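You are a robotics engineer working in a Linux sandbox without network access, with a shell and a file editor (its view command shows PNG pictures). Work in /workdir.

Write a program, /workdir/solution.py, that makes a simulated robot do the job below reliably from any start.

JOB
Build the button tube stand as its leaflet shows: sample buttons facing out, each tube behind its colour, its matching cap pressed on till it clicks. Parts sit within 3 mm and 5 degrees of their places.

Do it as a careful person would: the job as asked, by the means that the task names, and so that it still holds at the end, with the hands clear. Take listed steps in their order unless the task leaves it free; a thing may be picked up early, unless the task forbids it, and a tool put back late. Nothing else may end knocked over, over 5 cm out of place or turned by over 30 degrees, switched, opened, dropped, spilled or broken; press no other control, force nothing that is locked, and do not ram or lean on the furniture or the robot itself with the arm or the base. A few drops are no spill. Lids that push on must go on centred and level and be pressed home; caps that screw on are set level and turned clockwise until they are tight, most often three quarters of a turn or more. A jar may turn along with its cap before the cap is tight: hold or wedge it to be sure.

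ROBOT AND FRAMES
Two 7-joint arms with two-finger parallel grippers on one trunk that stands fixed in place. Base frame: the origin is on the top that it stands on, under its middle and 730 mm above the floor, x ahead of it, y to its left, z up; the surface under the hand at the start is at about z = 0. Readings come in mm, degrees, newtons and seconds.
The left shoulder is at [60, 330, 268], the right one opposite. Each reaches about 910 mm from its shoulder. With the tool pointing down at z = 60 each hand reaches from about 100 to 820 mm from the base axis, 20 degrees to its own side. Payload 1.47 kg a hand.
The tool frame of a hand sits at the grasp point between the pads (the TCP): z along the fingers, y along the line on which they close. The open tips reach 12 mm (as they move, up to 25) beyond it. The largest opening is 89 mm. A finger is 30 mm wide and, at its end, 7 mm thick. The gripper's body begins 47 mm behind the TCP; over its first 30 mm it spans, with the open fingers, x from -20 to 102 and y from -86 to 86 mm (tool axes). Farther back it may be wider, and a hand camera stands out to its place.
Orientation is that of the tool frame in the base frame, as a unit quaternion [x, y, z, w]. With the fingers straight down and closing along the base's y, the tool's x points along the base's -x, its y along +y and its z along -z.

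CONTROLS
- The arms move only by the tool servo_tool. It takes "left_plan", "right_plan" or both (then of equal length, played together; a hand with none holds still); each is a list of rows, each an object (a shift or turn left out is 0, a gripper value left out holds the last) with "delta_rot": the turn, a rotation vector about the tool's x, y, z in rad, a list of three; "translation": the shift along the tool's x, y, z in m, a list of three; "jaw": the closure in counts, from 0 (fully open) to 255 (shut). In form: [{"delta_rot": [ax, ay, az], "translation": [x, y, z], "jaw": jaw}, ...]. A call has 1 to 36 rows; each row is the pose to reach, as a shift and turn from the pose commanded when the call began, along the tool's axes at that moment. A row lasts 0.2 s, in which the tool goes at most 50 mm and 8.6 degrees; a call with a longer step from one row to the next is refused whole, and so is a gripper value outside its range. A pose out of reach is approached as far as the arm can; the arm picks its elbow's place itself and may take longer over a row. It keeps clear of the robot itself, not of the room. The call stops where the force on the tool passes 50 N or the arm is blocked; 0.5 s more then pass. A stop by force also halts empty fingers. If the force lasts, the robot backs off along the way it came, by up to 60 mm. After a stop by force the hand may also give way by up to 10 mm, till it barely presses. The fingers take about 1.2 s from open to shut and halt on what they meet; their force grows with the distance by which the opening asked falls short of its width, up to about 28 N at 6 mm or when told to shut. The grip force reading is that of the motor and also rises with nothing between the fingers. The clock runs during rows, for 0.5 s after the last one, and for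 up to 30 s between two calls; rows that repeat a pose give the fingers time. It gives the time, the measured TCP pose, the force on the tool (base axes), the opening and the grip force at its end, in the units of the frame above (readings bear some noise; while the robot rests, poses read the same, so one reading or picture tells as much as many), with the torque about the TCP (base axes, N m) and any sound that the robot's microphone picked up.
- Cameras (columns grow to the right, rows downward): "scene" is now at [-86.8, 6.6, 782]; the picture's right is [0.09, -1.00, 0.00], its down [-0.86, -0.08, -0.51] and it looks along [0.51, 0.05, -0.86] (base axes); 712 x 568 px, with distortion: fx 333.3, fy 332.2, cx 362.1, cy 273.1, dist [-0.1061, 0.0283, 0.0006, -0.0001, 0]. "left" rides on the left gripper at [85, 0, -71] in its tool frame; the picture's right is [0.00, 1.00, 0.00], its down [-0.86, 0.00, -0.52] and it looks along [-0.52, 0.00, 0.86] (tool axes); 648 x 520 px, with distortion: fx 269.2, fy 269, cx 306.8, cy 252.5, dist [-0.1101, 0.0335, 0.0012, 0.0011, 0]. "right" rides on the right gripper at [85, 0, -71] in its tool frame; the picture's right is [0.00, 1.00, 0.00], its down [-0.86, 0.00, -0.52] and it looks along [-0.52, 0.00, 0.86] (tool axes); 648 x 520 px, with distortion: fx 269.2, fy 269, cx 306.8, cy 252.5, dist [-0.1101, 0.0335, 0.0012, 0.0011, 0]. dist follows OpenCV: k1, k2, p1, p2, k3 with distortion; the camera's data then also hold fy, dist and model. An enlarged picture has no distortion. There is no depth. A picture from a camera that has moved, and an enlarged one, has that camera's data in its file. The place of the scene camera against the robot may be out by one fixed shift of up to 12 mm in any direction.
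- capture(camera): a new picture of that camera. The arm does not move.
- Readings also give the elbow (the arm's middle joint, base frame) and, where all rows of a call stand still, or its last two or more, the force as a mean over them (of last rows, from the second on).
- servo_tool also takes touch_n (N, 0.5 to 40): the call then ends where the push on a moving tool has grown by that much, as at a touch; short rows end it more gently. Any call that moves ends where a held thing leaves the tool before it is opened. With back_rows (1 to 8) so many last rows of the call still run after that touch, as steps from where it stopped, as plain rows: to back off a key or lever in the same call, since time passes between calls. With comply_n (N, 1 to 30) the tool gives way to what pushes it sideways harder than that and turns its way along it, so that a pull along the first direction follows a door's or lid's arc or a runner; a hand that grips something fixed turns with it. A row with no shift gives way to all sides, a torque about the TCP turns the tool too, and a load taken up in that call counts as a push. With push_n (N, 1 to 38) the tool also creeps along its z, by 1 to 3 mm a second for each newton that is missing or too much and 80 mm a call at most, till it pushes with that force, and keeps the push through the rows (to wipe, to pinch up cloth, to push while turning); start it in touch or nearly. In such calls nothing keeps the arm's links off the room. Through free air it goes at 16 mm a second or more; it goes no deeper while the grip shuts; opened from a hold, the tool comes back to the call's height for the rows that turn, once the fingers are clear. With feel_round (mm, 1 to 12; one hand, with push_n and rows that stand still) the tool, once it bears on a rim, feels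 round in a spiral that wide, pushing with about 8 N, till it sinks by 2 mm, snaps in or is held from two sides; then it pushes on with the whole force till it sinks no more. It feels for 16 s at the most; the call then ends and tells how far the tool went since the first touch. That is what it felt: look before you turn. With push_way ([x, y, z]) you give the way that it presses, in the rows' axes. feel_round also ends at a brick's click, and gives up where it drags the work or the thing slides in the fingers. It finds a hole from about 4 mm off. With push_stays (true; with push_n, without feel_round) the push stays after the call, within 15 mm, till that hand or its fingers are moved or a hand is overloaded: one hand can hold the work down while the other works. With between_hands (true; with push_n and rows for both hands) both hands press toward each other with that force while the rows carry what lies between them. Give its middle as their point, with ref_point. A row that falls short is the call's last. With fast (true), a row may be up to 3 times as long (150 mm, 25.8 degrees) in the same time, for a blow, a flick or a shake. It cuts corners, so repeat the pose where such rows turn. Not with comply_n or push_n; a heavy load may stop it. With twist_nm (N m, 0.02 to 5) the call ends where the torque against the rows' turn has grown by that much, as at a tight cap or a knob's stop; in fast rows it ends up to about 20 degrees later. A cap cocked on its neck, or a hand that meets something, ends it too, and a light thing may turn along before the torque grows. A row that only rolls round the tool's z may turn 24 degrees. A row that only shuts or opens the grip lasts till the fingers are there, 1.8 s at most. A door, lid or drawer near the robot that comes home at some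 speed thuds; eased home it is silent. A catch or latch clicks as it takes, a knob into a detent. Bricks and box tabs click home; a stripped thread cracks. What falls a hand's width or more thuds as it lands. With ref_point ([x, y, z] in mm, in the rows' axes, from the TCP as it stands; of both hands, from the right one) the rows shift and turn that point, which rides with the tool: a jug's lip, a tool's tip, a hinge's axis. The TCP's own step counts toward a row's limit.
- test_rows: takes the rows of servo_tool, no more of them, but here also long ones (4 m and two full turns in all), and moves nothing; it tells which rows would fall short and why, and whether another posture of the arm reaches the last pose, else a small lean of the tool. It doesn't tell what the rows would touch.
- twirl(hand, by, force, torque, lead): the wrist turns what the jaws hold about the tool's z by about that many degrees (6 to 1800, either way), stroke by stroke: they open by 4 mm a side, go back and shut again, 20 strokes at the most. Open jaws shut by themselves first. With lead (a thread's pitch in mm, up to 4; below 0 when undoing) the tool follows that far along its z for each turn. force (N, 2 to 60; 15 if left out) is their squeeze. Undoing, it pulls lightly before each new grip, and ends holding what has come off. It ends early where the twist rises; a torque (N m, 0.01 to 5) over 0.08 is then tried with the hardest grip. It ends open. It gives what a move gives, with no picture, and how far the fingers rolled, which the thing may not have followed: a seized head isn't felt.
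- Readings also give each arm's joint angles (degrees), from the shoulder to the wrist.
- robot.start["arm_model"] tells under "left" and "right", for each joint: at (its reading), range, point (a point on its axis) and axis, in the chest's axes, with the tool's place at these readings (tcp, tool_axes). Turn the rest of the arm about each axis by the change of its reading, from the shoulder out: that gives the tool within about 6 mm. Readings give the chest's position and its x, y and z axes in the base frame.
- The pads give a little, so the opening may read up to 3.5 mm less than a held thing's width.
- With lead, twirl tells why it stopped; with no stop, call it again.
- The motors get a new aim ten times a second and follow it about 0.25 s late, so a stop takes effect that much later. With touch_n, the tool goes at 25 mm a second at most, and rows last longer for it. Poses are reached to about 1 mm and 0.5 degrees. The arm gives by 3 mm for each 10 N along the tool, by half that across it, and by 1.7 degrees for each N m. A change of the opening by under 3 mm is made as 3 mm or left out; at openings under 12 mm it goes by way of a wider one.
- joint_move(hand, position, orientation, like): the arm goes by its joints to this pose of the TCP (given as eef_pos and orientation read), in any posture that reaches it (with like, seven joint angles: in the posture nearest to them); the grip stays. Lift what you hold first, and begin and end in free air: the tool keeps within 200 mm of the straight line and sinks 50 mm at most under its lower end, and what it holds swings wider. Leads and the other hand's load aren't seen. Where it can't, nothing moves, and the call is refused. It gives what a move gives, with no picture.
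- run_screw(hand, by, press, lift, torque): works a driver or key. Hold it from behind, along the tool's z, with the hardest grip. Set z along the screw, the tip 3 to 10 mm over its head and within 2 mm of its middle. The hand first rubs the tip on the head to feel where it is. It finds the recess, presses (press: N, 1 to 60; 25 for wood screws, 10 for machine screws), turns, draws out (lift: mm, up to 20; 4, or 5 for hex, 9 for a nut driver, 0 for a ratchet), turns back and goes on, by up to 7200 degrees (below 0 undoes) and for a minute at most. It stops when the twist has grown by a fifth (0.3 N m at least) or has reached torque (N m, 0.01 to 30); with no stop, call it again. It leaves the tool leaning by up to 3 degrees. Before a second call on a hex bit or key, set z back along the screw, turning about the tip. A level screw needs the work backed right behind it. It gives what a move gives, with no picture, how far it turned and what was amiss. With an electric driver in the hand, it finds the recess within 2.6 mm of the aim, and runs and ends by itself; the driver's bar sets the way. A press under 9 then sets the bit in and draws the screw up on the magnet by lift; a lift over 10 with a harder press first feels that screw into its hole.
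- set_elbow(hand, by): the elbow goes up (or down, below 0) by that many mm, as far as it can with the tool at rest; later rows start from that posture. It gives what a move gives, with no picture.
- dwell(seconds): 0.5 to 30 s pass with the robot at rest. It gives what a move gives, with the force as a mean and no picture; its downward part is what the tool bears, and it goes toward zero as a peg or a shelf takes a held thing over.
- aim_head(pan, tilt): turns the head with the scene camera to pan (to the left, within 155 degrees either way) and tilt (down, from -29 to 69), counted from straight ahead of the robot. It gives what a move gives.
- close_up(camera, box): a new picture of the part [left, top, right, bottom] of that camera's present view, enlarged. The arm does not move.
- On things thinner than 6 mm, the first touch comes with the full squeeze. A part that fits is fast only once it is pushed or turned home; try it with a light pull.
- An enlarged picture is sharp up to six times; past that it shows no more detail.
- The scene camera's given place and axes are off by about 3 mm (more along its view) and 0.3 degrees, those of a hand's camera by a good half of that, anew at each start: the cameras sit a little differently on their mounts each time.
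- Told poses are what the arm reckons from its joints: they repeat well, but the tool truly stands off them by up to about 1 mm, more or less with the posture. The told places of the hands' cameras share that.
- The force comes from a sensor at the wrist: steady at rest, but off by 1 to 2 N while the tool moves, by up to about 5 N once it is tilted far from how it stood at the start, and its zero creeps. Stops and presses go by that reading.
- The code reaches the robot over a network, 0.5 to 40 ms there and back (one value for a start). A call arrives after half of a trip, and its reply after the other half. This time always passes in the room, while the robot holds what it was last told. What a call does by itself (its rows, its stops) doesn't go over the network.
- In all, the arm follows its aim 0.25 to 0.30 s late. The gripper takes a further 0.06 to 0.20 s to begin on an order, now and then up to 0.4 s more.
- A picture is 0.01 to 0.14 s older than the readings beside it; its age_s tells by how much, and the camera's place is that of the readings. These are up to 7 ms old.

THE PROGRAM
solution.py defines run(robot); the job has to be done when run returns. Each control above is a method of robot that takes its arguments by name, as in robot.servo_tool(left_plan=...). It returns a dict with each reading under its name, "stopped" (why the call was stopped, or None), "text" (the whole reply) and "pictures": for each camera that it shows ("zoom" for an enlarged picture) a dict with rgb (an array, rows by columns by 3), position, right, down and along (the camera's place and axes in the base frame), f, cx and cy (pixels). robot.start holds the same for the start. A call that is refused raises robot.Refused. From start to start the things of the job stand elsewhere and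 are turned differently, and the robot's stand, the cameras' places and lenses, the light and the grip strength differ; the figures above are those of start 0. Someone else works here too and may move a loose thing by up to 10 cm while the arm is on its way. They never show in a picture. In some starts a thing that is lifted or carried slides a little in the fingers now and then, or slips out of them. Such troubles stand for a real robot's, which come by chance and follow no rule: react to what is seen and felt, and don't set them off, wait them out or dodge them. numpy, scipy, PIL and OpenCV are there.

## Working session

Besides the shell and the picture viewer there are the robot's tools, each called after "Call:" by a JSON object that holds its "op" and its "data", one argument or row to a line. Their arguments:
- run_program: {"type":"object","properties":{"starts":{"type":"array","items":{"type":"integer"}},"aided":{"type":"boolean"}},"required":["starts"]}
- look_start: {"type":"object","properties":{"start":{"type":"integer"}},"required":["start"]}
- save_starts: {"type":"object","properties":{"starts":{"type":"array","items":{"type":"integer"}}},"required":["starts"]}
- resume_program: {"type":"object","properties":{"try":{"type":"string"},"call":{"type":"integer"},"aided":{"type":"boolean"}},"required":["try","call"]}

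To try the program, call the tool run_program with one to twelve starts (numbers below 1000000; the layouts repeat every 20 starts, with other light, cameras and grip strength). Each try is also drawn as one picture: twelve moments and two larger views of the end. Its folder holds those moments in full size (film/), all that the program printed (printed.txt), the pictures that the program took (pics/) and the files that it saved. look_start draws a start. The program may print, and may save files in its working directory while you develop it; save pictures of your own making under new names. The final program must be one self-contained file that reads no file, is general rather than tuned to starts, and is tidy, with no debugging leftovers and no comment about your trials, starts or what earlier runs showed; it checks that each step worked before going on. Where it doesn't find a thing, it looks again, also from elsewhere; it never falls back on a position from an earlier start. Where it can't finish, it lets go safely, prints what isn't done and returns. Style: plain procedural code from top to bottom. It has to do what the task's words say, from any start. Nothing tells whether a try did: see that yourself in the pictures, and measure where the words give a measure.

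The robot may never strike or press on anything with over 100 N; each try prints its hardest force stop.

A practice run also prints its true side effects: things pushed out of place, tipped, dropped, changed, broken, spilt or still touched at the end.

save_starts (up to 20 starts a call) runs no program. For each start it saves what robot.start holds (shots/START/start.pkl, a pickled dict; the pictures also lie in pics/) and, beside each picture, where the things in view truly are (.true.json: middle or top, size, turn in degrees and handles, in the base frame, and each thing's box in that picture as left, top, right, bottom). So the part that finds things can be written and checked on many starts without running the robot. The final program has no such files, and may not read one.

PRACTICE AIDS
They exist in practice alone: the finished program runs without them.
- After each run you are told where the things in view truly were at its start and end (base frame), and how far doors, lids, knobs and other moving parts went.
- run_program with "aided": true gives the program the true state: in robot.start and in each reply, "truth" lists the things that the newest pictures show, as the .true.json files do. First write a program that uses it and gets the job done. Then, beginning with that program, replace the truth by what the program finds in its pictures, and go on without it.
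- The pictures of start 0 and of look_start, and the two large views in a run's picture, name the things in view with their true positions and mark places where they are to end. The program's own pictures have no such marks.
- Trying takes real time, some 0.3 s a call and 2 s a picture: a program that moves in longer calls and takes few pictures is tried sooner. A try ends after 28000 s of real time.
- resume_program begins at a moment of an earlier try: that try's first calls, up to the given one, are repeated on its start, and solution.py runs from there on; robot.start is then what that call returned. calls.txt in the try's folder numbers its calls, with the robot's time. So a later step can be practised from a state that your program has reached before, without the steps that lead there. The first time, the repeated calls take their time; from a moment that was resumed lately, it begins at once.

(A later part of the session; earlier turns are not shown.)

```bash
cd /workdir && cat src/p3_find* src/p4_move* src/p5_look*
```

```text
# ---------------------------------------------------------------- finding parts in pictures

def solids_of(parts, but=None, grow=0.0):
    return [solid for part in parts if part is not but and part.pose is not None
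            for solid in moved_solids(model(part.kind, False), part.pose, grow)]


def evidence(part, parts, view):
    """The part's colour in a picture: doubtful off the mat and on large parts, unknown on parts of that colour."""
    alike = [other for other in parts if other.colour == part.colour]
    large = [other for other in parts if other.kind in LONG]
    like = likeness(view, part.colour) * view.open * (1 - 0.4 * covered(view, solids_of(large, part, 1)))
    if part.colour in COMMON:
        like = like * (0.4 + 0.6 * ramp(view.on_mat, 0.05, 0.2))
    return np.where(covered(view, solids_of(alike, part, 3)), -1, like)


def guesses_in(view, like, rotation, heights, dice):
    """Poses on the patches of colour in a picture, turned along the patches' borders."""
    patches = cv2.morphologyEx((like > 0.3).astype(np.uint8), cv2.MORPH_OPEN, np.ones((2, 2)))
    if not patches.any():
        return np.zeros((0, 4, 4))
    places = on_level(view, rays(view, dice.choice(np.argwhere(patches)[:, ::-1], len(heights))), heights)
    borders = np.vstack(cv2.findContours(patches, cv2.RETR_LIST, cv2.CHAIN_APPROX_NONE)[0])[:, 0]
    first = dice.integers(len(borders), size=len(heights))
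    second = (first + dice.integers(10, 80, len(heights))) % len(borders)
    chords = on_level(view, rays(view, borders[second]), heights) - on_level(view, rays(view, borders[first]), heights)
    poses = np.tile(np.eye(4), (len(heights), 1, 1))
    poses[:, :3, :3] = spin("z", np.degrees(np.arctan2(chords[:, 0], -chords[:, 1]))) @ rotation
    poses[:, :3, 3] = places
    return poses[((places[:, :2] > WORK_AREA[0]) & (places[:, :2] < WORK_AREA[1])).all(1)]


def flat_slack(part, pose, shift, turn):
    """Slack for a part that only slides and turns on what it rests on."""
    return np.array([shift, shift, 0, 0, 0, 0 if part.kind in ROUND and abs(pose[2, 2]) > 0.95 else turn])


def best_fit(part, parts, views, starts, slack):
    """Fits the part from each start: the pose best borne out (in doubt, near the first start) and its support."""
    shape, others = model(part.kind), solids_of(parts, part)
    poses = [fit(shape, start, views, others, slack) for start in starts]
    return max(((pose, support(shape, pose, views, others)) for pose in poses),
               key=lambda entry: entry[1] - 0.015 * gap(entry[0], starts[0])[0])


def match_in(part, views, likes, areas, stance, loose):
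    """The best match of a part in one stance on these areas of the pictures; if loose, also higher and tilted."""
    axis, angle, height = stance
    dice = np.random.default_rng(0)
    count = 3000 if part.stray or part.colour in COMMON else 600
    heights = height + loose * (86 * dice.random(count) ** 2 - 6)
    guesses = np.concatenate([guesses_in(*both, spin(axis, angle), heights, dice) for both in zip(views, areas)])
    tilts = np.array([0, 0, 0, 4, 20, 0] if part.kind in LONG else [0, 0, 0, 20, 20, 0]) * loose
    slack = np.add([4, 35, 4 * loose, 0, 0, 1.5] if part.kind in LONG else [4, 4, 4 * loose, 0, 0, 15], tilts / 2)
    return best_match(part.kind, jostled(guesses, tilts, dice), views, likes, slack)[0] if len(guesses) else None


def judged(job, part, views, likes, match, loose, odds):
    """Fits a match to the edges in the pictures: the pose and its merit."""
    if match is None:
        return None, 0
    start = right_way_round(part, match, views) if part.kind == "strip" else match
    pose, share = best_fit(part, job.parts, views, [start], np.full(6, 3) if loose else flat_slack(part, match, 3, 2))
    if pose[0, 3] > WORK_AREA[1, 0] or lowest_point(part.kind, pose) < -3:
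        return None, 0
    if part.kind == "strip":
        odds *= 1 + 0.07 * samples_on(pose, views)[1].sum()
    return pose, odds * np.sqrt(share * scores_of(part.kind, np.array([pose, start]), views, likes).max())


def right_way_up(job, end, views, likes, pose):
    """An end piece looks much the same when turned in its own plane: tries all those turns, for a pose and merit."""
    middle = pose_at((0, 0, -3))
    starts = [pose @ middle @ pose_at(rotation=spin("y", turn)) @ np.linalg.inv(middle) for turn in range(0, 360, 30)]
    matches = [pose] + [best_match("end", start[None], views, likes, [2, 2, 2, 5, 5, 3])[0] for start in starts]
    return max((judged(job, end, views, likes, match, True, 1) for match in matches), key=lambda entry: entry[1])


def search(job, part, views, seeds=()):
    """The pose that fits the pictures best, and its merit; a stray part may also lie, lean or rest on other things."""
    likes = [evidence(part, job.parts, view) for view in views]
    found = []
    for stance, loose in product(STANCES[part.kind][:None if part.stray else 1], {False, part.stray}):
        match = match_in(part, views, likes, likes, stance, loose)
        found.append(judged(job, part, views, likes, match, loose, 0.95 if loose else 1))
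    with_base = [evidence(part, job.parts[1:], view) for view in views] if part.stray else likes
    if part.stray and part.kind == "end":
        areas = [like * (other < 0) for like, other in zip(with_base, likes)]
        match = match_in(part, views, with_base, areas, ON_BASE, False)
        found.append(judged(job, part, views, with_base, match, True, 1))
    for seed in seeds:
        half_hidden = part.kind == "tube" and gap(seed, seat_of(job, part))[0] < 15
        found.append(judged(job, part, views, with_base, seed, True, 1.6 if half_hidden else 1.2))
    pose, merit = max(found, key=lambda entry: entry[1])
    if part.stray and part.kind == "end" and pose is not None:
        return right_way_up(job, part, views, with_base, pose)
    return pose, merit


def track(part, parts, views, shift=2.0):
    """The pose of a part near where it is thought to be, or None if it is not seen there."""
    likes = [likeness(view, part.colour) for view in views]
    turn = 0.4 if part.kind in LONG else 3
    match, score = best_match(part.kind, part.pose[None], views, likes, flat_slack(part, part.pose, shift, turn))
    starts = [part.pose, match]
    if part.kind not in LONG:
        starts += [shifted(part.pose, (x, y, 0)) for x, y in circle(5, 4)]
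    pose, share = best_fit(part, parts, views, starts, flat_slack(part, match, 3, 2) + 0.5 * part.stray)
    return pose if score > 0.08 and share > SEEN[part.kind] else None


def samples_on(pose, views):
    """The colour of each sample button of a strip at that pose, and how well each matches."""
    spots = carry_points(pose, [[(-6, at + y, 5 + z) for y, z in circle(12, 8)] for at in ROW])
    table = np.zeros((len(ROW), len(COLOURS)))
    weight = 0.1
    for view in views:
        at, seen = pixels_of(view, spots)
        facing = ramp(unit(pose[:3, 3] - view.eye) @ pose[:3, 0], 0, 0.4)
        table += facing * np.transpose([(likeness(view, colour)[at] * seen).mean(1) for colour in COLOURS])
        weight += facing * seen.mean()
    places, colours = linear_sum_assignment(-table)
    return [COLOURS[index] for index in colours], table[places, colours] / max(weight, 1)


def right_way_round(strip, pose, views):
    """Turns and slides a pose of the strip so that it has the sample buttons where they are seen.

    A strip that shows no buttons lies on them, and a fall doesn't swap its ends.
    """
    def merit(candidate):
        as_before = strip.pose is not None and candidate[:3, 1] @ strip.pose[:3, 1] > 0
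        return (samples_on(candidate, views)[1].sum() + 2 * (candidate[2, 0] > 0.5) + as_before
                + 3 * min(candidate[2, 2], 0) - gap(candidate, pose)[0] / 100)

    turns = [np.eye(3)] + [spin(axis, 180) for axis in "xyz"]
    return max((pose @ pose_at((0, along, 0), turn) for turn in turns for along in range(-20, 21, 2)), key=merit)


def camera_mount(picture, tool, opening):
    """The place of a hand's camera in the tool frame, from the finger tips in its picture."""
    view = view_of(picture, tool, CAMERA_PLACE, opening)
    view.hand = []
    tips = block_model(hand_blocks(opening)[:1], 1.5)
    point, _, first, second, _ = np.moveaxis(tips.edges, 1, 0)
    facing = [(normal * (CAMERA_PLACE - point)).sum(1) > 0 for normal in (first, second)]
    tips.edges = tips.edges[(facing[0] != facing[1]) & (point[:, 2] > -4)]
    axes = view.tool[:3, :3]
    seen = fit(tips, view.tool, [view], [], [3, 3, 3, 0, 0, 0], axes, reaches=(5, 4, 3, 2, 1.2, 0.8))
    return CAMERA_PLACE - (seen - view.tool)[:3, 3] @ axes + (0.7, 0, -1.3)  # the tips' edges are rounded off


# ---------------------------------------------------------------- moving the hands

def command(job, control, **arguments):
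    reply = getattr(job.robot, control)(**arguments)
    if "left_eef_pos" in reply:
        job.now = reply
        job.heard += str(reply.get("heard", ""))
    return reply


def tool_of(job, hand):
    return pose_at(job.now[hand + "_eef_pos"], Rotation.from_quat(job.now[hand + "_orientation"]).as_matrix())


def width_of(job, hand):
    return job.now[hand + "_gripper_width"]


def jaw_counts(opening):
    return round(np.interp(opening, [0, 26, 46.7, 68.1, 88.8], [255, 180, 120, 60, 0]))


def downward(heading):
    """Fingers down; the camera is on the right at heading 90, ahead at 180 and on the left at 270."""
    return spin("z", heading) @ np.diag([-1.0, 1.0, -1.0])


def heading_of(tool):
    return np.degrees(np.arctan2(-tool[0, 1], tool[1, 1])) % 360


def play(job, hand, rows, goal, **options):
    """Plays rows that end at the goal and keeps track of the commanded pose.

    A small miss is mostly the arm's scatter; a large one means that the commanded pose is elsewhere.
    """
    command(job, "servo_tool", **{hand + "_plan": rows}, **options)
    miss = np.linalg.inv(goal) @ tool_of(job, hand)
    shift, turn = miss[:3, 3], Rotation.from_matrix(miss[:3, :3]).as_rotvec(degrees=True)
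    shift = shift * (0.25 + 0.75 * ramp(np.linalg.norm(shift), 0.8, 1.6))
    turn = turn * (0.25 + 0.75 * ramp(np.linalg.norm(turn), 0.4, 0.8))
    job.aims[hand] = goal @ pose_at(shift, Rotation.from_rotvec(turn, degrees=True).as_matrix())


def way_between(start, goal, step, turn_step):
    """Poses in even steps from the start to the goal."""
    way = np.linalg.inv(start) @ goal
    shift, turn = way[:3, 3], Rotation.from_matrix(way[:3, :3]).as_rotvec(degrees=True)
    count = min(36, int(max(np.linalg.norm(shift) / step, np.linalg.norm(turn) / turn_step)) + 1)
    return [start @ pose_at(shift * share, Rotation.from_rotvec(turn * share, degrees=True).as_matrix())
            for share in np.arange(1, count + 1) / count]


def rows_to(start, poses):
    return [{"translation": list(way[:3, 3] / 1000), "delta_rot": list(Rotation.from_matrix(way[:3, :3]).as_rotvec())}
            for way in np.linalg.inv(start) @ poses]


def move(job, hand, goal, step=40, opening=None, **options):
    """Moves in a straight line; True if the hand got there."""
    rows = rows_to(job.aims[hand], way_between(job.aims[hand], goal, step, 8))
    if opening is not None:
        rows += [{**rows[-1]}] * max(0, int(abs(opening - width_of(job, hand)) / 14) - len(rows))
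        rows[0]["jaw"] = jaw_counts(opening)
    play(job, hand, rows, goal, **options)
    return gap(goal, tool_of(job, hand))[0] < (3 if job.now["stopped"] else 8)


def settle(job, hand, goal, **options):
    """Moves as exactly as the arm can; True if the hand got there."""
    for _ in range(3):
        if not move(job, hand, goal, **options):
            return False
        distance, angle = gap(goal, tool_of(job, hand))
        if distance < 1 and angle < 0.5:
            break
    return True


def move_between_hands(job, start, goal):
    """Both hands press on a part and take it from one pose to the other; True if they still press on it."""
    poses = way_between(start, goal, 12, 3) @ np.linalg.inv(start)
    poses = np.concatenate([[np.eye(4)] * 4, poses])
    plans = {hand + "_plan": rows_to(tool_of(job, hand), poses @ tool_of(job, hand)) for hand in SIDE}
    command(job, "servo_tool", between_hands=True, push_n=10, **plans)
    job.aims = {hand: tool_of(job, hand) for hand in SIDE}
    return not job.now["stopped"] and np.linalg.norm(job.now["left_wrist_force"]) > 5


def set_jaws(job, hand, opening):
    command(job, "servo_tool", **{hand + "_plan": [{"jaw": jaw_counts(opening)}]})


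def easy_posture(hand, tool):
    """Joint angles near those that reach the pose with the elbow up."""
    side = SIDE[hand]
    x, y, z = carry_points(tool, WRIST) - (60, side * 330, 268.2)
    swivel, out = -side * np.degrees(np.arctan2(y, x)), np.hypot(x, y) - 76
    upper, lower, span = np.hypot(52.5, 293), np.hypot(77.5, 342.5), np.hypot(out, z)
    lift = np.arctan2(out, z) - np.arccos(np.clip((upper ** 2 + span ** 2 - lower ** 2) / (2 * upper * span), -1, 1))
    bend = np.arccos(np.clip((span ** 2 - upper ** 2 - lower ** 2) / (2 * upper * lower), -1, 1))
    shoulder, forearm = np.degrees([lift - np.arctan2(52.5, 293), lift + bend + np.arctan2(77.5, 342.5)])
    roll = (swivel + side * heading_of(tool)) % 360 - 180
    return [float(angle) for angle in (swivel, shoulder, 0, forearm - shoulder, 0, 180 - forearm, roll)]


def swing(job, hand, goal, whole=True):
    """Goes by the joints through free air, in two halves if need be, into an easy posture; True if it got there."""
    job.parked.discard(hand)
    try:
        command(job, "joint_move", hand=hand, position=list(goal[:3, 3]), like=easy_posture(hand, goal),
                orientation=list(Rotation.from_matrix(goal[:3, :3]).as_quat()))
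    except job.robot.Refused:
        way = way_between(job.aims[hand], goal, 10, 2)
        return whole and swing(job, hand, way[len(way) // 2], False) and swing(job, hand, goal, False)
    job.aims[hand] = tool_of(job, hand) if job.now["stopped"] else goal
    return not job.now["stopped"]


def rise(job, hand, height):
    if job.aims[hand][2, 3] < height - 5:
        move(job, hand, at_height(job.aims[hand], height), 25)


def park(job, hand):
    if hand not in job.parked:
        rise(job, hand, TRAVEL + 50)
        swing(job, hand, pose_at((300, SIDE[hand] * 450, 330), downward(180 - SIDE[hand] * 90)))
        job.parked.add(hand)


def travel(job, hand, goal, opening=None):
    """Takes an empty hand over the kit and down to the goal; True if it got there."""
    park(job, OTHER[hand])
    far = hand in job.parked or gap(job.aims[hand], goal)[1] > 100
    height = TRAVEL + 50 * far
    rise(job, hand, height)
    if far and not swing(job, hand, at_height(goal, max(goal[2, 3], height))):
        return False
    arrived = move(job, hand, at_height(goal, max(goal[2, 3], TRAVEL)), opening=opening)
    return arrived and (goal[2, 3] >= TRAVEL or move(job, hand, goal, touch_n=6))


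def strain(hand, pose):
    """How far a place lies beyond the ring that a hand reaches with ease, or too near the other hand."""
    span = np.hypot(pose[0, 3] - 60, pose[1, 3] - SIDE[hand] * 330)
    return max(215 - span, span - 640, 3 * (-SIDE[hand] * pose[1, 3] - 270))


def hand_for(*poses):
    return min(SIDE, key=lambda hand: max(strain(hand, pose) for pose in poses))



# ---------------------------------------------------------------- looking round

def look(job, hand):
    picture = command(job, "capture", camera=hand)["pictures"][hand]
    return view_of(picture, tool_of(job, hand), job.mounts[hand], width_of(job, hand))


def look_down(job, place, height, heading=180, hand=None):
    """A picture from a hand over that place."""
    tool = pose_at((np.clip(place[0], 230, 500), place[1], height), downward(heading))
    hand = hand or hand_for(tool)
    travel(job, hand, tool, 88)
    return look(job, hand)


def overview(job, place, half_sizes):
    """The scene camera's enlarged picture of the room round a place."""
    for hand in SIDE:
        park(job, hand)
    corners = project(job.scene, place + np.array(list(product((-1, 1), repeat=3))) * half_sizes)
    size = np.array(job.scene.rgb.shape[1::-1])
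    box = np.r_[np.clip(corners.min(0), 0, size - 60), np.clip(corners.max(0), 60, size)]
    view = view_of(command(job, "close_up", camera="scene", box=list(box))["pictures"]["zoom"])
    view.eye += job.scene_shift
    return view


def look_over(job, middle):
    """Pictures of the whole kit from above, and last one from the head."""
    views = [look_down(job, middle + (0, y, 0), 260) for y in ACROSS]
    return views + [overview(job, (*middle[:2], 40), (180, max(ACROSS) + 100, 50))]


def look_round(job, place):
    """Pictures of a place from its four sides."""
    hand = hand_for(pose_at(place))
    views = [look_down(job, place + downward(heading) @ (35, 0, 0), 220, heading, hand)
             for heading in (90, 180, 270)[::SIDE[hand]]]
    return views + [overview(job, (*place[:2], 40), (150, 200, 50))]


def middle_of(job):
    return job.base.pose[:3, 3] + (100, 0, 0)


def leaflet(job):
    """The room that the leaflet may take up, leaning back behind the kit."""
    return joined([prism(oblong(10, 460, (5, 0)), 0, 310, 12, pose_at(job.back, spin("y", 30)))])


def find_base(job):
    """Finds the base with the scene camera, turning the head if need be."""
    for pan in (None, 0, 35, -35):
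        if pan is not None:
            command(job, "aim_head", pan=pan, tilt=58)
        job.scene = view_of(command(job, "capture", camera="scene")["pictures"]["scene"])
        pose, merit = search(job, job.base, [job.scene])
        if merit > FOUND["base"]:
            job.base.pose = pose
            return True
    return False


def align_cameras(job, views):
    """Measures the base with the hands' cameras and sets the scene camera's place by it."""
    *from_hands, scene = views
    in_scene = job.base.pose = search(job, job.base, [scene])[0]
    job.base.pose = None if in_scene is None else track(job.base, [], from_hands, 8)
    if job.base.pose is None:
        return False
    in_scene = pose_at(in_scene[:3, 3], job.base.pose[:3, :3])
    in_scene = fit(model("base"), in_scene, [scene], [], [10, 10, 10, 0, 0, 0])
    job.scene_shift = (job.base.pose - in_scene)[:3, 3]
    scene.eye += job.scene_shift
    return True


def relocate(job, part, seeds=()):
    """Looks for a part round its last place, then all over the table, and again where it shows; True if found."""
    part.stray = not part.seated
    place = None if part.pose is None else part.pose[:3, 3]
    for attempt in range(5):
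        views = look_over(job, middle_of(job) - (20 * attempt, 0, 0)) if place is None else look_round(job, place)
        for view in views:
            view.open &= ~covered(view, leaflet(job).solids)
        pose, merit = search(job, part, views, seeds)
        if merit > FOUND[part.kind] and place is not None and np.linalg.norm((pose[:3, 3] - place)[:2]) < 70:
            set_pose(job, part, pose)
            return True
        place = pose[:3, 3] if merit > FOUND[part.kind] * (0.6 if place is None else 1) else None
    print("I can't find the", part.name)
    return False


def set_pose(job, part, pose):
    """Notes a part's pose; the parts of the stand move as one."""
    if not part.seated:
        part.pose = pose
        return
    change = pose @ np.linalg.inv(part.pose)
    for other in job.parts:
        if other.seated:
            other.pose = change @ other.pose


def read_samples(job):
    """Gives each tube and cap the place behind the sample button of its colour."""
    strip = job.strip
    views = [overview(job, strip.pose[:3, 3], (60, 160, 30))]
    for _ in range(2):
        colours, matches = samples_on(strip.pose, views)
        if np.sort(matches)[1] > 0.25:
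            for part in job.parts:
                if part.kind in ROUND:
                    part.seat[1, 3] = ROW[colours.index(part.colour)]
            return True
        views += [look_down(job, carry_points(strip.pose, (x, 0, 0)) - (85, 0, 0), 200) for x in (-90, 90)]
        strip.pose = right_way_round(strip, strip.pose, views)
    print("I can't tell the sample buttons apart")
    return False


def survey(job):
    """Finds all parts and works out their seats."""
    for hand in SIDE:
        park(job, hand)
    for _ in range(2):
        views = find_base(job) and look_over(job, middle_of(job))
        if views and align_cameras(job, views):
            break
    else:
        print("I can't find the base")
        return False
    for part in sorted(job.parts[1:], key=lambda part: part.kind in ("end", "tube")):
        pose, merit = search(job, part, views)
        if merit > FOUND[part.kind]:
            part.pose = pose
        elif not relocate(job, part):
            return False
        part.home = part.pose
    first, second = job.ends
    if (first.pose - second.pose)[:3, 3] @ job.base.pose[:3, 1] < 0:
        first.seat, second.seat = second.seat, first.seat
    job.back = np.array([job.strip.pose[0, 3] + 50, middle_of(job)[1], 0])
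    return read_samples(job)
```

```bash
cd /workdir && cat src/p6_pick*
```

```text
# ---------------------------------------------------------------- choosing a grip

def obstacles(job, part):
    """Points on all other parts and on the blocks that the parts came on."""
    points = [carry_points(other.pose, body(other.kind)) for other in job.parts if other is not part]
    for other in job.parts:
        size, places = RESTS.get(other.kind, (None, []))
        points += [carry_points(at_height(other.home, MAT + 6), outside(size) + (0, y, 0)) for y in places]
    return np.vstack(points)


def background(job):
    """Points on the leaflet, and on the wall that it leans against, with room for the wrist."""
    slope = [(0.58 * z, y, z) for y in range(-225, 226, 15) for z in range(0, 200, 13)]
    wall = [(115, y, z) for y in range(-600, 601, 30) for z in range(200, 500, 30)]
    return job.back + np.array(slope + wall)


def hand_points(tool, opening):
    return carry_points(tool, block_model(hand_blocks(opening), 8).edges[:, 0])


def clearance(tool, opening, points):
    """How far the hand stays from the points, on its way in along its fingers too."""
    local = (points - tool[:3, 3]) @ tool[:3, :3]
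    x, y, z = local[:, 0], np.abs(local[:, 1]), local[:, 2]
    gaps = [np.maximum(0, [np.maximum(xs[0] - x, x - xs[1]), y - ys[1], z - zs[1]])
            for xs, ys, zs in hand_blocks(opening)]
    return np.linalg.norm(gaps, axis=1).min(initial=100)


def new_grip(pose, width, opening, by_top):
    """A way to take a part, with the tool's pose in the part's frame."""
    return SimpleNamespace(pose=pose, width=width, opening=opening, by_top=by_top)


def top_grips(kind):
    """The grips in which a part can be set into the stand."""
    handling = HANDLING[kind]
    return [new_grip(pose_at(handling.point, downward(heading)), handling.width, handling.opening, True)
            for heading in handling.headings]


def side_grips(kind):
    """Grips for a part that has fallen over; fingers and camera leave its top free for the other hand."""
    if kind in LONG:
        frames = [pose_at((0, y, 0), spin("y", angle)) for y in (-75, -100, -125) for angle in (90, -90)]
    else:
        ways = {"end": [(-14, 90), (-10, 120), (-8, 150), (-6, 180)], "tube": [(-14, 90), (-24, 90), (-34, 90)],
                "cap": [(-14, 90), (-6, 180)]}
        frames = [pose_at((0, 0, z), spin("x", angle)) for z, angle in ways[kind]]
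    grips = []
    for frame, turn in product(frames, range(0, 360, 15 if kind in ROUND else 180 if kind in LONG else 90)):
        frame = pose_at(rotation=spin("z", turn)) @ frame
        width, _, thickness = np.ptp(body(kind) @ frame[:3, :3], axis=0)
        depth = tip_reach(width) + (0.5 - thickness / 2 if thickness < 40 else 8)
        grips.append(new_grip(frame @ pose_at((0, 0, depth), downward(90)), width, width + 14, False))
    return grips


def best_grip(job, part, pose, points):
    """The grip that is clearest of the points, the mat and the leaflet, for a part at that pose, or None."""
    points = points[np.linalg.norm(points - pose[:3, 3], axis=1) < 300]
    behind = background(job)
    floor = 0.5 + MAT * (lowest_point(part.kind, pose) > MAT / 2)
    ranked = []
    for grip, over in product(top_grips(part.kind) + side_grips(part.kind), (0, 180)[:1 + (part.kind == "tube")]):
        start = pose @ pose_at(rotation=spin("x", over))
        tool = start @ grip.pose
        if lean(tool, -1) > 55 or clearance(tool, grip.width, behind) == 0:
            continue
        back = max(0, floor - hand_points(tool, grip.width)[:, 2].min()) / -tool[2, 2]
        tool = tool @ pose_at((0, 0, -back))
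        merit = 10 * grip.by_top + min(clearance(tool, grip.opening, behind), 10) / 3 - lean(tool, -1) / 10 - back / 2
        merit -= np.clip(abs(heading_of(tool) - 180) - 90, 0, 32) / 4 + abs(heading_of(tool) - 90) / 100
        merit -= 6 * sum(gap(tool, other)[0] < 10 and gap(tool, other)[1] < 25 for other in part.failed_grips)
        wrist, seat = tool @ pose_at(WRIST), seat_of(job, part)
        reach, hand = min((max(strain(hand, wrist), strain(hand if grip.by_top else OTHER[hand], seat)), hand)
                          for hand in SIDE)
        merit -= max(reach, 0) / 10
        for opening in (grip.opening, grip.width + 5) * int(back < 10):
            room = clearance(tool, opening, points)
            choice = new_grip(grip.pose @ pose_at((0, 0, -back)), grip.width, opening, grip.by_top)
            choice.start, choice.room, choice.hand = start, room, hand
            choice.merit = merit + min(room, 10) - 30 * (room < 1) - 0.7 * (grip.opening - opening)
            ranked.append(choice)
    return max(ranked, key=lambda choice: choice.merit, default=None)


# ---------------------------------------------------------------- taking and carrying a part

def close_on(job, hand, part, grip):
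    """Goes in from the hover and shuts the fingers on a part; True if they hold something of its width."""
    move(job, hand, part.pose @ grip.pose, touch_n=6)
    short = (np.linalg.inv(part.pose @ grip.pose) @ tool_of(job, hand))[2, 3]
    if short > -7:
        set_jaws(job, hand, 0)
        if abs(width_of(job, hand) - grip.width) < 3.5:
            held = np.linalg.inv(grip.pose @ pose_at((0, 0, short)))
            job.hold = SimpleNamespace(hand=hand, part=part, pose=held, width=grip.width, by_top=grip.by_top,
                                       origin=tool_of(job, hand))
            return True
        set_jaws(job, hand, grip.opening)
    move(job, hand, part.pose @ grip.pose @ pose_at((0, 0, -HOVER)))
    return False


def let_go(job, hold):
    if job.hold is hold:
        job.hold = None
    set_jaws(job, hold.hand, 15 if hold.width < 11 else hold.width + 14)
    move(job, hold.hand, job.aims[hold.hand] @ pose_at((0, 0, -HOVER - 10)), 20)


def pick(job, part, hand, grip):
    """Looks at the part once more from close by and grips it; True if it is in the hand."""
    hover = grip.pose @ pose_at((0, 0, -HOVER))
    if travel(job, hand, part.pose @ hover, grip.opening):
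        pose = track(part, job.parts, [look(job, hand)])
        if pose is not None and gap(pose, part.pose)[0] < 10:
            part.pose = pose
            move(job, hand, pose @ hover)
            if close_on(job, hand, part, grip):
                return True
    part.failed_grips.append(part.pose @ grip.pose)
    return False


def still_held(job):
    """Keeps the held part's pose up to date, and notes when it has slipped out."""
    hold = job.hold
    hold.part.pose = tool_of(job, hold.hand) @ hold.pose
    if "left the tool" in (job.now["stopped"] or "") or abs(width_of(job, hold.hand) - hold.width) > 3.5:
        command(job, "dwell", seconds=1)
    if width_of(job, hold.hand) < 3:
        print("The", hold.part.name, "slipped out")
        let_go(job, hold)
    return job.hold is not None


def carry(job, pose, mover=move, **options):
    """Takes the held part to that pose; True if it got there and is still held."""
    arrived = mover(job, job.hold.hand, pose @ np.linalg.inv(job.hold.pose), **options)
    return still_held(job) and arrived


def carrying_height(job, part, start, end):
    """The height at which the part passes over all that stands near the way between two poses."""
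    points = obstacles(job, part)
    start, way = start[:2, 3], (end - start)[:2, 3]
    along = np.clip((points[:, :2] - start) @ way / (way @ way + 1), 0, 1)
    near = np.linalg.norm(points[:, :2] - start - along[:, None] * way, axis=1) < max(SIZES[part.kind][:2]) / 2 + 25
    below = -(body(part.kind) @ part.pose[2, :3]).min()
    return np.max(points[near, 2], initial=MAT + 22) + 17 + max(below, SIZES[part.kind][2] / 2)


def turn_in_free_air(job, rotation):
    part = job.hold.part
    return (carry(job, at_height(part.pose, FREE_AIR[2]), step=30)
            and carry(job, pose_at(FREE_AIR, part.pose[:3, :3]), step=30)
            and carry(job, pose_at(FREE_AIR, rotation), swing))


def convey(job, stops, least=0):
    """Lifts the held part and takes it, over all that is in the way, to above these poses in turn."""
    part = job.hold.part
    if gap(part.pose, stops[0])[1] > 100 or lean(job.aims[job.hold.hand], -1) > 30:
        if not turn_in_free_air(job, stops[0][:3, :3]):
            return False
    height = max(least, *(carrying_height(job, part, *leg) for leg in zip([part.pose] + stops, stops)))
    return (carry(job, at_height(part.pose, height), step=20)
            and all(carry(job, at_height(stop, height), step=30) for stop in stops))


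def measure_hold(job, view):
    """Measures how the part sits between the fingers, which centre it but may let it slide down."""
    part, axes = job.hold.part, view.tool[:3, :3]
    shape, ranked = model(part.kind), []
    edge_on = part.kind == "strip" and job.hold.by_top  # then its slide doesn't show, and is felt later
    for down in range(0, 1 if edge_on else 19, 2):
        start = shifted(view.tool @ job.hold.pose, axes @ (0, 0, down))
        pose = fit(shape, start, [view], [], [1, 0.1, 0.7 if down else 0.3, 0.05, 0.2, 0.05], axes)
        score = scores_of(part.kind, pose[None], [view], [likeness(view, part.colour)])[0]
        ranked.append((support(shape, pose, [view], [], axes[:, 1]) * (score + 0.15) * (1 if down else 1.45), pose))
    part.pose = max(ranked, key=lambda entry: entry[0])[1]
    job.hold.pose = np.linalg.inv(view.tool) @ part.pose


def hand_over(job):
    """Passes the held part to the other hand, which takes it by its top; True if that hand has it."""
    first, part = job.hold, job.hold.part
    taker, side, top = OTHER[first.hand], SIDE[first.hand], first.pose[:3, 2]
    tilt = np.degrees(np.arccos(np.clip(-top[2], -1, 1))) / 2
    tools = [spin("x", -side * tilt) @ downward(heading) for heading in (180, 90, 270, 0)]
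    tool = max(tools, key=lambda tool: round(-side * (tool @ top)[1], 1))
    if not turn_in_free_air(job, tool @ first.pose[:3, :3]):
        return False
    giver = hand_points(job.aims[first.hand], first.width + 14)
    grip = max(top_grips(part.kind), key=lambda grip: min(clearance(part.pose @ grip.pose, grip.opening, giver), 12)
               + (part.pose @ grip.pose)[:3, 0] @ (1, 0, 0.5))
    hover = part.pose @ grip.pose @ pose_at((0, 0, -HOVER))
    swing(job, taker, shifted(hover, (0, -side * 90, 20)))
    if not (move(job, taker, hover, opening=grip.opening) and settle(job, taker, hover) and still_held(job)):
        return False
    if not close_on(job, taker, part, grip):
        return False
    job.hold.origin = part.home @ grip.pose
    let_go(job, first)
    move(job, first.hand, shifted(job.aims[first.hand], (0, side * 90, 20)))
    park(job, first.hand)
    return still_held(job)


def held_by_top(job):
    """A tube's top is its open end: there the holes in the last button show dark, not hazy behind glass."""
    hold = job.hold
    if hold.by_top and hold.part.kind == "tube" and hold.part.stray:
        view = look(job, hold.hand)
        measure_hold(job, view)
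        spots = [(x, y, 43) for size in range(1, 13) for x, y in circle(size, 6 * size)]
        shades = view.rgb[pixels_of(view, carry_points(hold.part.pose, spots))[0]].sum(1)
        if shades.min() > 0.6 * np.median(shades):
            hold.pose, hold.by_top = hold.pose @ pose_at(rotation=spin("x", 180)), False
    return hold.by_top


def at_end(job, part, frames, side):
    """The pose, in a long part's level frames, for a shut hand just off one end, clearest of all else."""
    points = np.vstack([obstacles(job, part), background(job)])
    end = np.linalg.inv(frames[0]) @ part.pose @ (0, side * SIZES[part.kind][1] / 2, 0, 1)
    tips = pose_at((0, end[1] + np.sign(end[1]) * 23, max(end[2] - 8, MAT + 2 - frames[0][2, 3])))
    tools = [tips @ pose_at(rotation=spin("y", tilt) @ downward(heading)) @ pose_at((0, 0, -tip_reach(0)))
             for tilt in (0, -15, 15) for heading in (0, 180, 90, 270)]
    return max(tools, key=lambda tool: min(8, *(clearance(frame @ tool, 0, points) for frame in frames)))


def lift_by_ends(job, part):
    """Lifts a long part that no grip can reach between the shut fingers of both hands, onto the plate's blocks."""
    side = 1 if part.pose[1, 1] > 0 else -1
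    start = pose_at(part.pose[:3, 3], level_axes(part.pose * side))
    goal = shifted(job.plate.home, (0, 0, np.ptp(body(part.kind) @ part.pose[2, :3]) / 2))
    goal[:3, :3] = spin("z", np.degrees(np.arctan(-goal[0, 1] / goal[1, 1])))
    height = max(start[2, 3] + 20, carrying_height(job, part, start, goal))
    for hand in SIDE:
        park(job, hand)
    ready = True
    for hand in SIDE:
        tool = start @ at_end(job, part, [start, goal], side * SIDE[hand])
        ready = ready and swing(job, hand, at_height(tool, TRAVEL + 50))
        if ready:
            move(job, hand, at_height(tool, TRAVEL), opening=0)
            move(job, hand, tool, touch_n=5)
            ready = tool_of(job, hand)[2, 3] < tool[2, 3] + 6
    if ready:
        for hand in SIDE:
            move(job, hand, shifted(job.aims[hand], -SIDE[hand] * 8 * start[:3, 1]), touch_n=4)
        stops = [start, start, at_height(start, height), at_height(goal, height), goal]
        for here, there in zip(stops, stops[1:]):
            if not move_between_hands(job, here, there):
                break
            part.pose = there @ np.linalg.inv(here) @ part.pose
        for hand in SIDE:
            move(job, hand, shifted(job.aims[hand], SIDE[hand] * 16 * here[:3, 1]), touch_n=6)
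    for hand in SIDE:
        park(job, hand)


def drag(job, part):
    """Presses the shut fingers on a part that no grip can reach, and drags or rolls it toward where one can."""
    points = obstacles(job, part)

    def prospect(heading):
        grips = [best_grip(job, part, shifted(part.pose, downward(heading) @ (far, 0, 0)), points) for far in (20, 50)]
        return sum(grip.merit if grip else -100 for grip in grips)

    heading = max(range(0, 360, 30), key=prospect)
    height = carry_points(part.pose, body(part.kind))[:, 2].max() + tip_reach(0)
    tool = pose_at((*part.pose[:2, 3], height), downward(90 + (heading - 90) % 180))
    hand = hand_for(tool)
    if travel(job, hand, shifted(tool, (0, 0, 10)), 0):
        move(job, hand, shifted(tool, (0, 0, -30)), touch_n=4)
        move(job, hand, shifted(job.aims[hand], downward(heading) @ (26, 0, 0)), 2, push_n=5)
    park(job, hand)


def make_room(job, part):
    """Sets aside the nearest tube or cap that stands loose beside a part; False if there is none."""
    loose = [other for other in job.parts if other.kind in ROUND and not (other is part or other.seated)]
    other = min(loose, key=lambda other: gap(other.pose, part.pose)[0], default=None)
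    if other is None or gap(other.pose, part.pose)[0] > 80:
        return False
    points = obstacles(job, other)
    grip = best_grip(job, other, other.pose, points)

    def freedom(place):
        return min(50 - strain(grip.hand, place), np.linalg.norm((points - place[:3, 3])[:, :2], axis=1).min())

    if grip and pick(job, other, grip.hand, grip):
        places = [shifted(job.hold.origin, (*(job.base.pose - other.pose)[:2, 3] + (x, y), 0))
                  for x in range(-40, 161, 25) for y in range(-375, 376, 25)]
        job.hold.origin = max(places, key=freedom)
        put_back(job)
    return True


def take(job, part):
    """Gets a part into a hand, in a grip in which it can be set in."""
    grip = best_grip(job, part, part.pose, obstacles(job, part))
    merit = grip.merit if grip else -100
    if part.kind == "strip" and merit < 0:
        lift_by_ends(job, part)
        return False
    if merit < -12:
        if not make_room(job, part):
            drag(job, part)
        return False
    part.pose = grip.start
    if not pick(job, part, grip.hand, grip):
        return False
    for _ in range(3):
        if held_by_top(job):
            return True
        if not (still_held(job) and hand_over(job)):
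            break
    return False


def put_back(job):
    """Sets the held part down, by touch, where it came from."""
    part, origin = job.hold.part, job.hold.origin @ job.hold.pose
    park(job, OTHER[job.hold.hand])
    convey(job, [origin])
    if job.hold:
        carry(job, at_height(part.pose, origin[2, 3] - 15), step=20, touch_n=5)
    if job.hold:
        let_go(job, job.hold)
```

```bash
cd /workdir && cat src/p7_place* src/p8_run*
```

```text
# ---------------------------------------------------------------- setting a part in

def seat_of(job, part):
    """Where the part belongs: on the base, in the plate's hole or on its tube, as these stand."""
    return part.carrier.pose @ np.linalg.inv(part.carrier.seat) @ part.seat


def seats_of(job, part):
    """The part's seat in all the turns that its shape allows."""
    turns = range(0, 360, 2 if part.kind in ROUND else 360 if part.kind == "strip" else 180)
    return [seat_of(job, part) @ pose_at(rotation=spin("z", turn)) for turn in turns]


def turned_seat(job, part):
    """The held part's seat, turned so that the hand has an easy heading and its camera sees the seat."""
    wanted = np.clip(heading_of(job.aims[job.hold.hand]), 100, 260)
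    if part.kind in ROUND:
        wanted = (heading_of(job.base.pose) + 90) % 180
    return min(seats_of(job, part), key=lambda seat: abs(heading_of(seat @ np.linalg.inv(job.hold.pose)) - wanted))


def bring(job, part):
    """Takes the held part beside its seat, over the free mat as far as may be."""
    seat, axes = turned_seat(job, part), job.base.pose[:3, :3]
    beside = shifted(seat, axes @ (*HANDLING[part.kind].aside, 0))
    stops = [shifted(beside, axes @ (62, 0, 0))] * (part.kind in ROUND) + [beside]
    return convey(job, stops, seat[2, 3] + HANDLING[part.kind].depth + 8)


def measure_stand(job, view):
    """Measures where the stand is; False if it is not seen."""
    frame = job.plate if job.plate.seated else job.base
    pose = track(frame, job.parts, [view], 1.5)
    if pose is not None:
        set_pose(job, frame, pose)
    return pose is not None


def feel_round(job, width):
    hand = job.hold.hand
    play(job, hand, [{}] * 2, job.aims[hand], push_n=8, feel_round=width)
    return still_held(job)


def lower_into(job, part, seat):
    """Lowers the held part by touch; on a rim it pushes harder, then feels round. True if its seat has it."""
    def height():
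        return part.pose[2, 3] - seat[2, 3]

    for feels_left in (2, 1, 0):
        for force in (5, 12):
            if job.hold and height() > HOME[part.kind]:
                carry(job, at_height(job.aims[job.hold.hand] @ job.hold.pose, seat[2, 3] - 3), step=20, touch_n=force)
        before = height()
        if not (job.hold and feels_left and before > HOME[part.kind] and feel_round(job, 4) and height() < before - 2):
            break
    return job.hold is not None and height() < HANDLING[part.kind].depth - 4


def hook_in_strip(job, strip, seat):
    """Levels the strip on the base, dips a corner into the groove, draws that to the groove's side and end."""
    end = np.sign(job.hold.pose[0, 1])
    corner = pose_at((-3, 140 * end, -22))

    def strip_at(back, along, up, pitch=0, roll=0):
        turn = spin("x", -pitch * end) @ spin("y", -roll)
        return seat @ corner @ pose_at((back, along * end, up), turn) @ np.linalg.inv(corner)

    if carry(job, strip_at(-10, 0, 45), step=20, touch_n=4):
        carry(job, strip_at(-10, 0, 8), step=20, touch_n=4)
    if not job.hold or strip.pose[2, 3] - seat[2, 3] > 36:
        return False
    on_base = pose_at((*strip.pose[:2, 3], seat[2, 3] + 14), seat[:3, :3])
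    job.hold.pose = np.linalg.inv(tool_of(job, job.hold.hand)) @ on_base
    if not carry(job, strip_at(3, -5, 19, 4, 12), settle, step=15):
        return False
    for way in ((2.5, -5, 11.5, 4, 12), (-1.5, -5, 11, 4, 12), (-0.7, -5, 6, 4, 0), (0, 3, 6, 4, 0), (0, 4, 2, 0, 0)):
        if job.hold:
            carry(job, strip_at(*way), step=10, touch_n=8)
    return job.hold is not None


def press_held_cap(job):
    """Presses the held cap till it clicks, and takes the load off again."""
    hand = job.hold.hand
    if "snap" not in job.heard:
        move(job, hand, shifted(job.aims[hand], (0, 0, -13)), 20, touch_n=22)
    if job.now[hand + "_wrist_force"][2] > 6:
        move(job, hand, shifted(job.aims[hand], (0, 0, 3)))


def press_cap(job, cap):
    """Unless it has clicked, presses a cap that lies on its tube with the shut fingers; True if it has clicked."""
    if "snap" not in job.heard:
        above = pose_at((*seat_of(job, cap)[:2, 3], TRAVEL), downward(90))
        hand = hand_for(above)
        if travel(job, hand, above, 0):
            move(job, hand, at_height(above, seat_of(job, cap)[2, 3] + 20), 20, touch_n=32)
            move(job, hand, above, 20)
    return "snap" in job.heard


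def set_in(job, part):
    """Sets the held part into its seat and lets go of it; True if it is felt and seen, or heard, to be home."""
    hand = job.hold.hand
    for _ in range(2):
        if not (job.hold and bring(job, part)):
            return False
        view = look(job, hand)
        measure_hold(job, view)
        if not measure_stand(job, view):
            return False
        if part.kind == "cap":
            tube = part.carrier
            tube.pose = fit(model("tube"), seat_of(job, tube), [view], solids_of(job.parts, tube), [1, 1, 0, 0, 0, 0])
        seat, job.heard = turned_seat(job, part), ""
        ready = carry(job, at_height(seat, part.pose[2, 3]), settle)
        if ready and (part.kind != "strip" or hook_in_strip(job, part, seat)) and lower_into(job, part, seat):
            break
    else:
        return False
    if part.kind == "cap":
        press_held_cap(job)
        let_go(job, job.hold)
        return press_cap(job, part)
    let_go(job, job.hold)
    view = look(job, hand)
    return (part.pose[2, 3] - seat[2, 3] < HOME[part.kind] and measure_stand(job, view)
            and best_fit(part, job.parts, [view], [seat_of(job, part)], np.full(6, 0.6))[1] > SEEN[part.kind])


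# ---------------------------------------------------------------- the job

def new_part(name, kind, colour, seat, carrier):
    """A part with its seat in the base's frame, and the part that carries it there."""
    return SimpleNamespace(name=name, kind=kind, colour=colour, seat=pose_at(seat), carrier=carrier,
                           pose=None, home=None, seated=carrier is None, stray=False, failed_grips=[])


def new_job(robot):
    """The parts in the leaflet's order, and what is known of the robot."""
    base = new_part("base", "base", "brown", (0, 0, 0), None)
    ends = [new_part("end piece", "end", "brown", (12, y, 35), base) for y in (153, -153)]
    plate = new_part("holed plate", "plate", "brown", (12, 0, 57), base)
    strip = new_part("sample strip", "strip", "white", (-34, 0, 20), base)
    tubes = [new_part(colour + " tube", "tube", colour, (12, 0, 43), plate) for colour in COLOURS]
    caps = [new_part(tube.colour + " cap", "cap", tube.colour, (12, 0, 86), tube) for tube in tubes]
    job = SimpleNamespace(robot=robot, now=robot.start, heard="", hold=None, parked=set(), aims={}, mounts={},
                          scene=None, scene_shift=np.zeros(3), back=np.array([WORK_AREA[1, 0], 0, 0]),
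                          base=base, ends=ends, plate=plate, strip=strip,
                          parts=[base, *ends, plate, strip, *tubes, *caps])
    for hand in SIDE:
        job.aims[hand] = tool_of(job, hand)
        job.mounts[hand] = camera_mount(robot.start["pictures"][hand], job.aims[hand], width_of(job, hand))
    return job


def found_in_seat(job, part):
    distance, angle = min((gap(part.pose, seat) for seat in seats_of(job, part)), key=lambda both: both[1])
    if part.kind == "cap":
        return distance < 7 and angle < 15 and press_cap(job, part)
    return distance < 2.5 and angle < (1 if part.kind in LONG else 4)


def build_in(job, part):
    """Takes a part and sets it in; after a mishap, finds the stand and the part anew and tries again."""
    job.heard = ""
    for _ in range(10):
        if take(job, part) and set_in(job, part):
            return True
        if job.hold:
            put_back(job)
        stand_found = measure_stand(job, look_down(job, middle_of(job) - (60, 0, 0), 220)) or relocate(job, job.base)
        if not (stand_found and relocate(job, part, [part.pose, seat_of(job, part)])):
            return False
        if found_in_seat(job, part):
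            return True
    return False


def run(robot):
    job = new_job(robot)
    try:
        if survey(job):
            for part in job.parts[1:]:
                if not build_in(job, part):
                    break
                part.pose, part.seated = seat_of(job, part), True
    except robot.Refused as refusal:
        print("The robot refused a call:", refusal)
        if job.hold:
            put_back(job)
    for hand in SIDE:
        park(job, hand)
    missing = [part.name for part in job.parts if not part.seated]
    print("Not done: " + ", ".join(missing) if missing else "The stand is built.")
```

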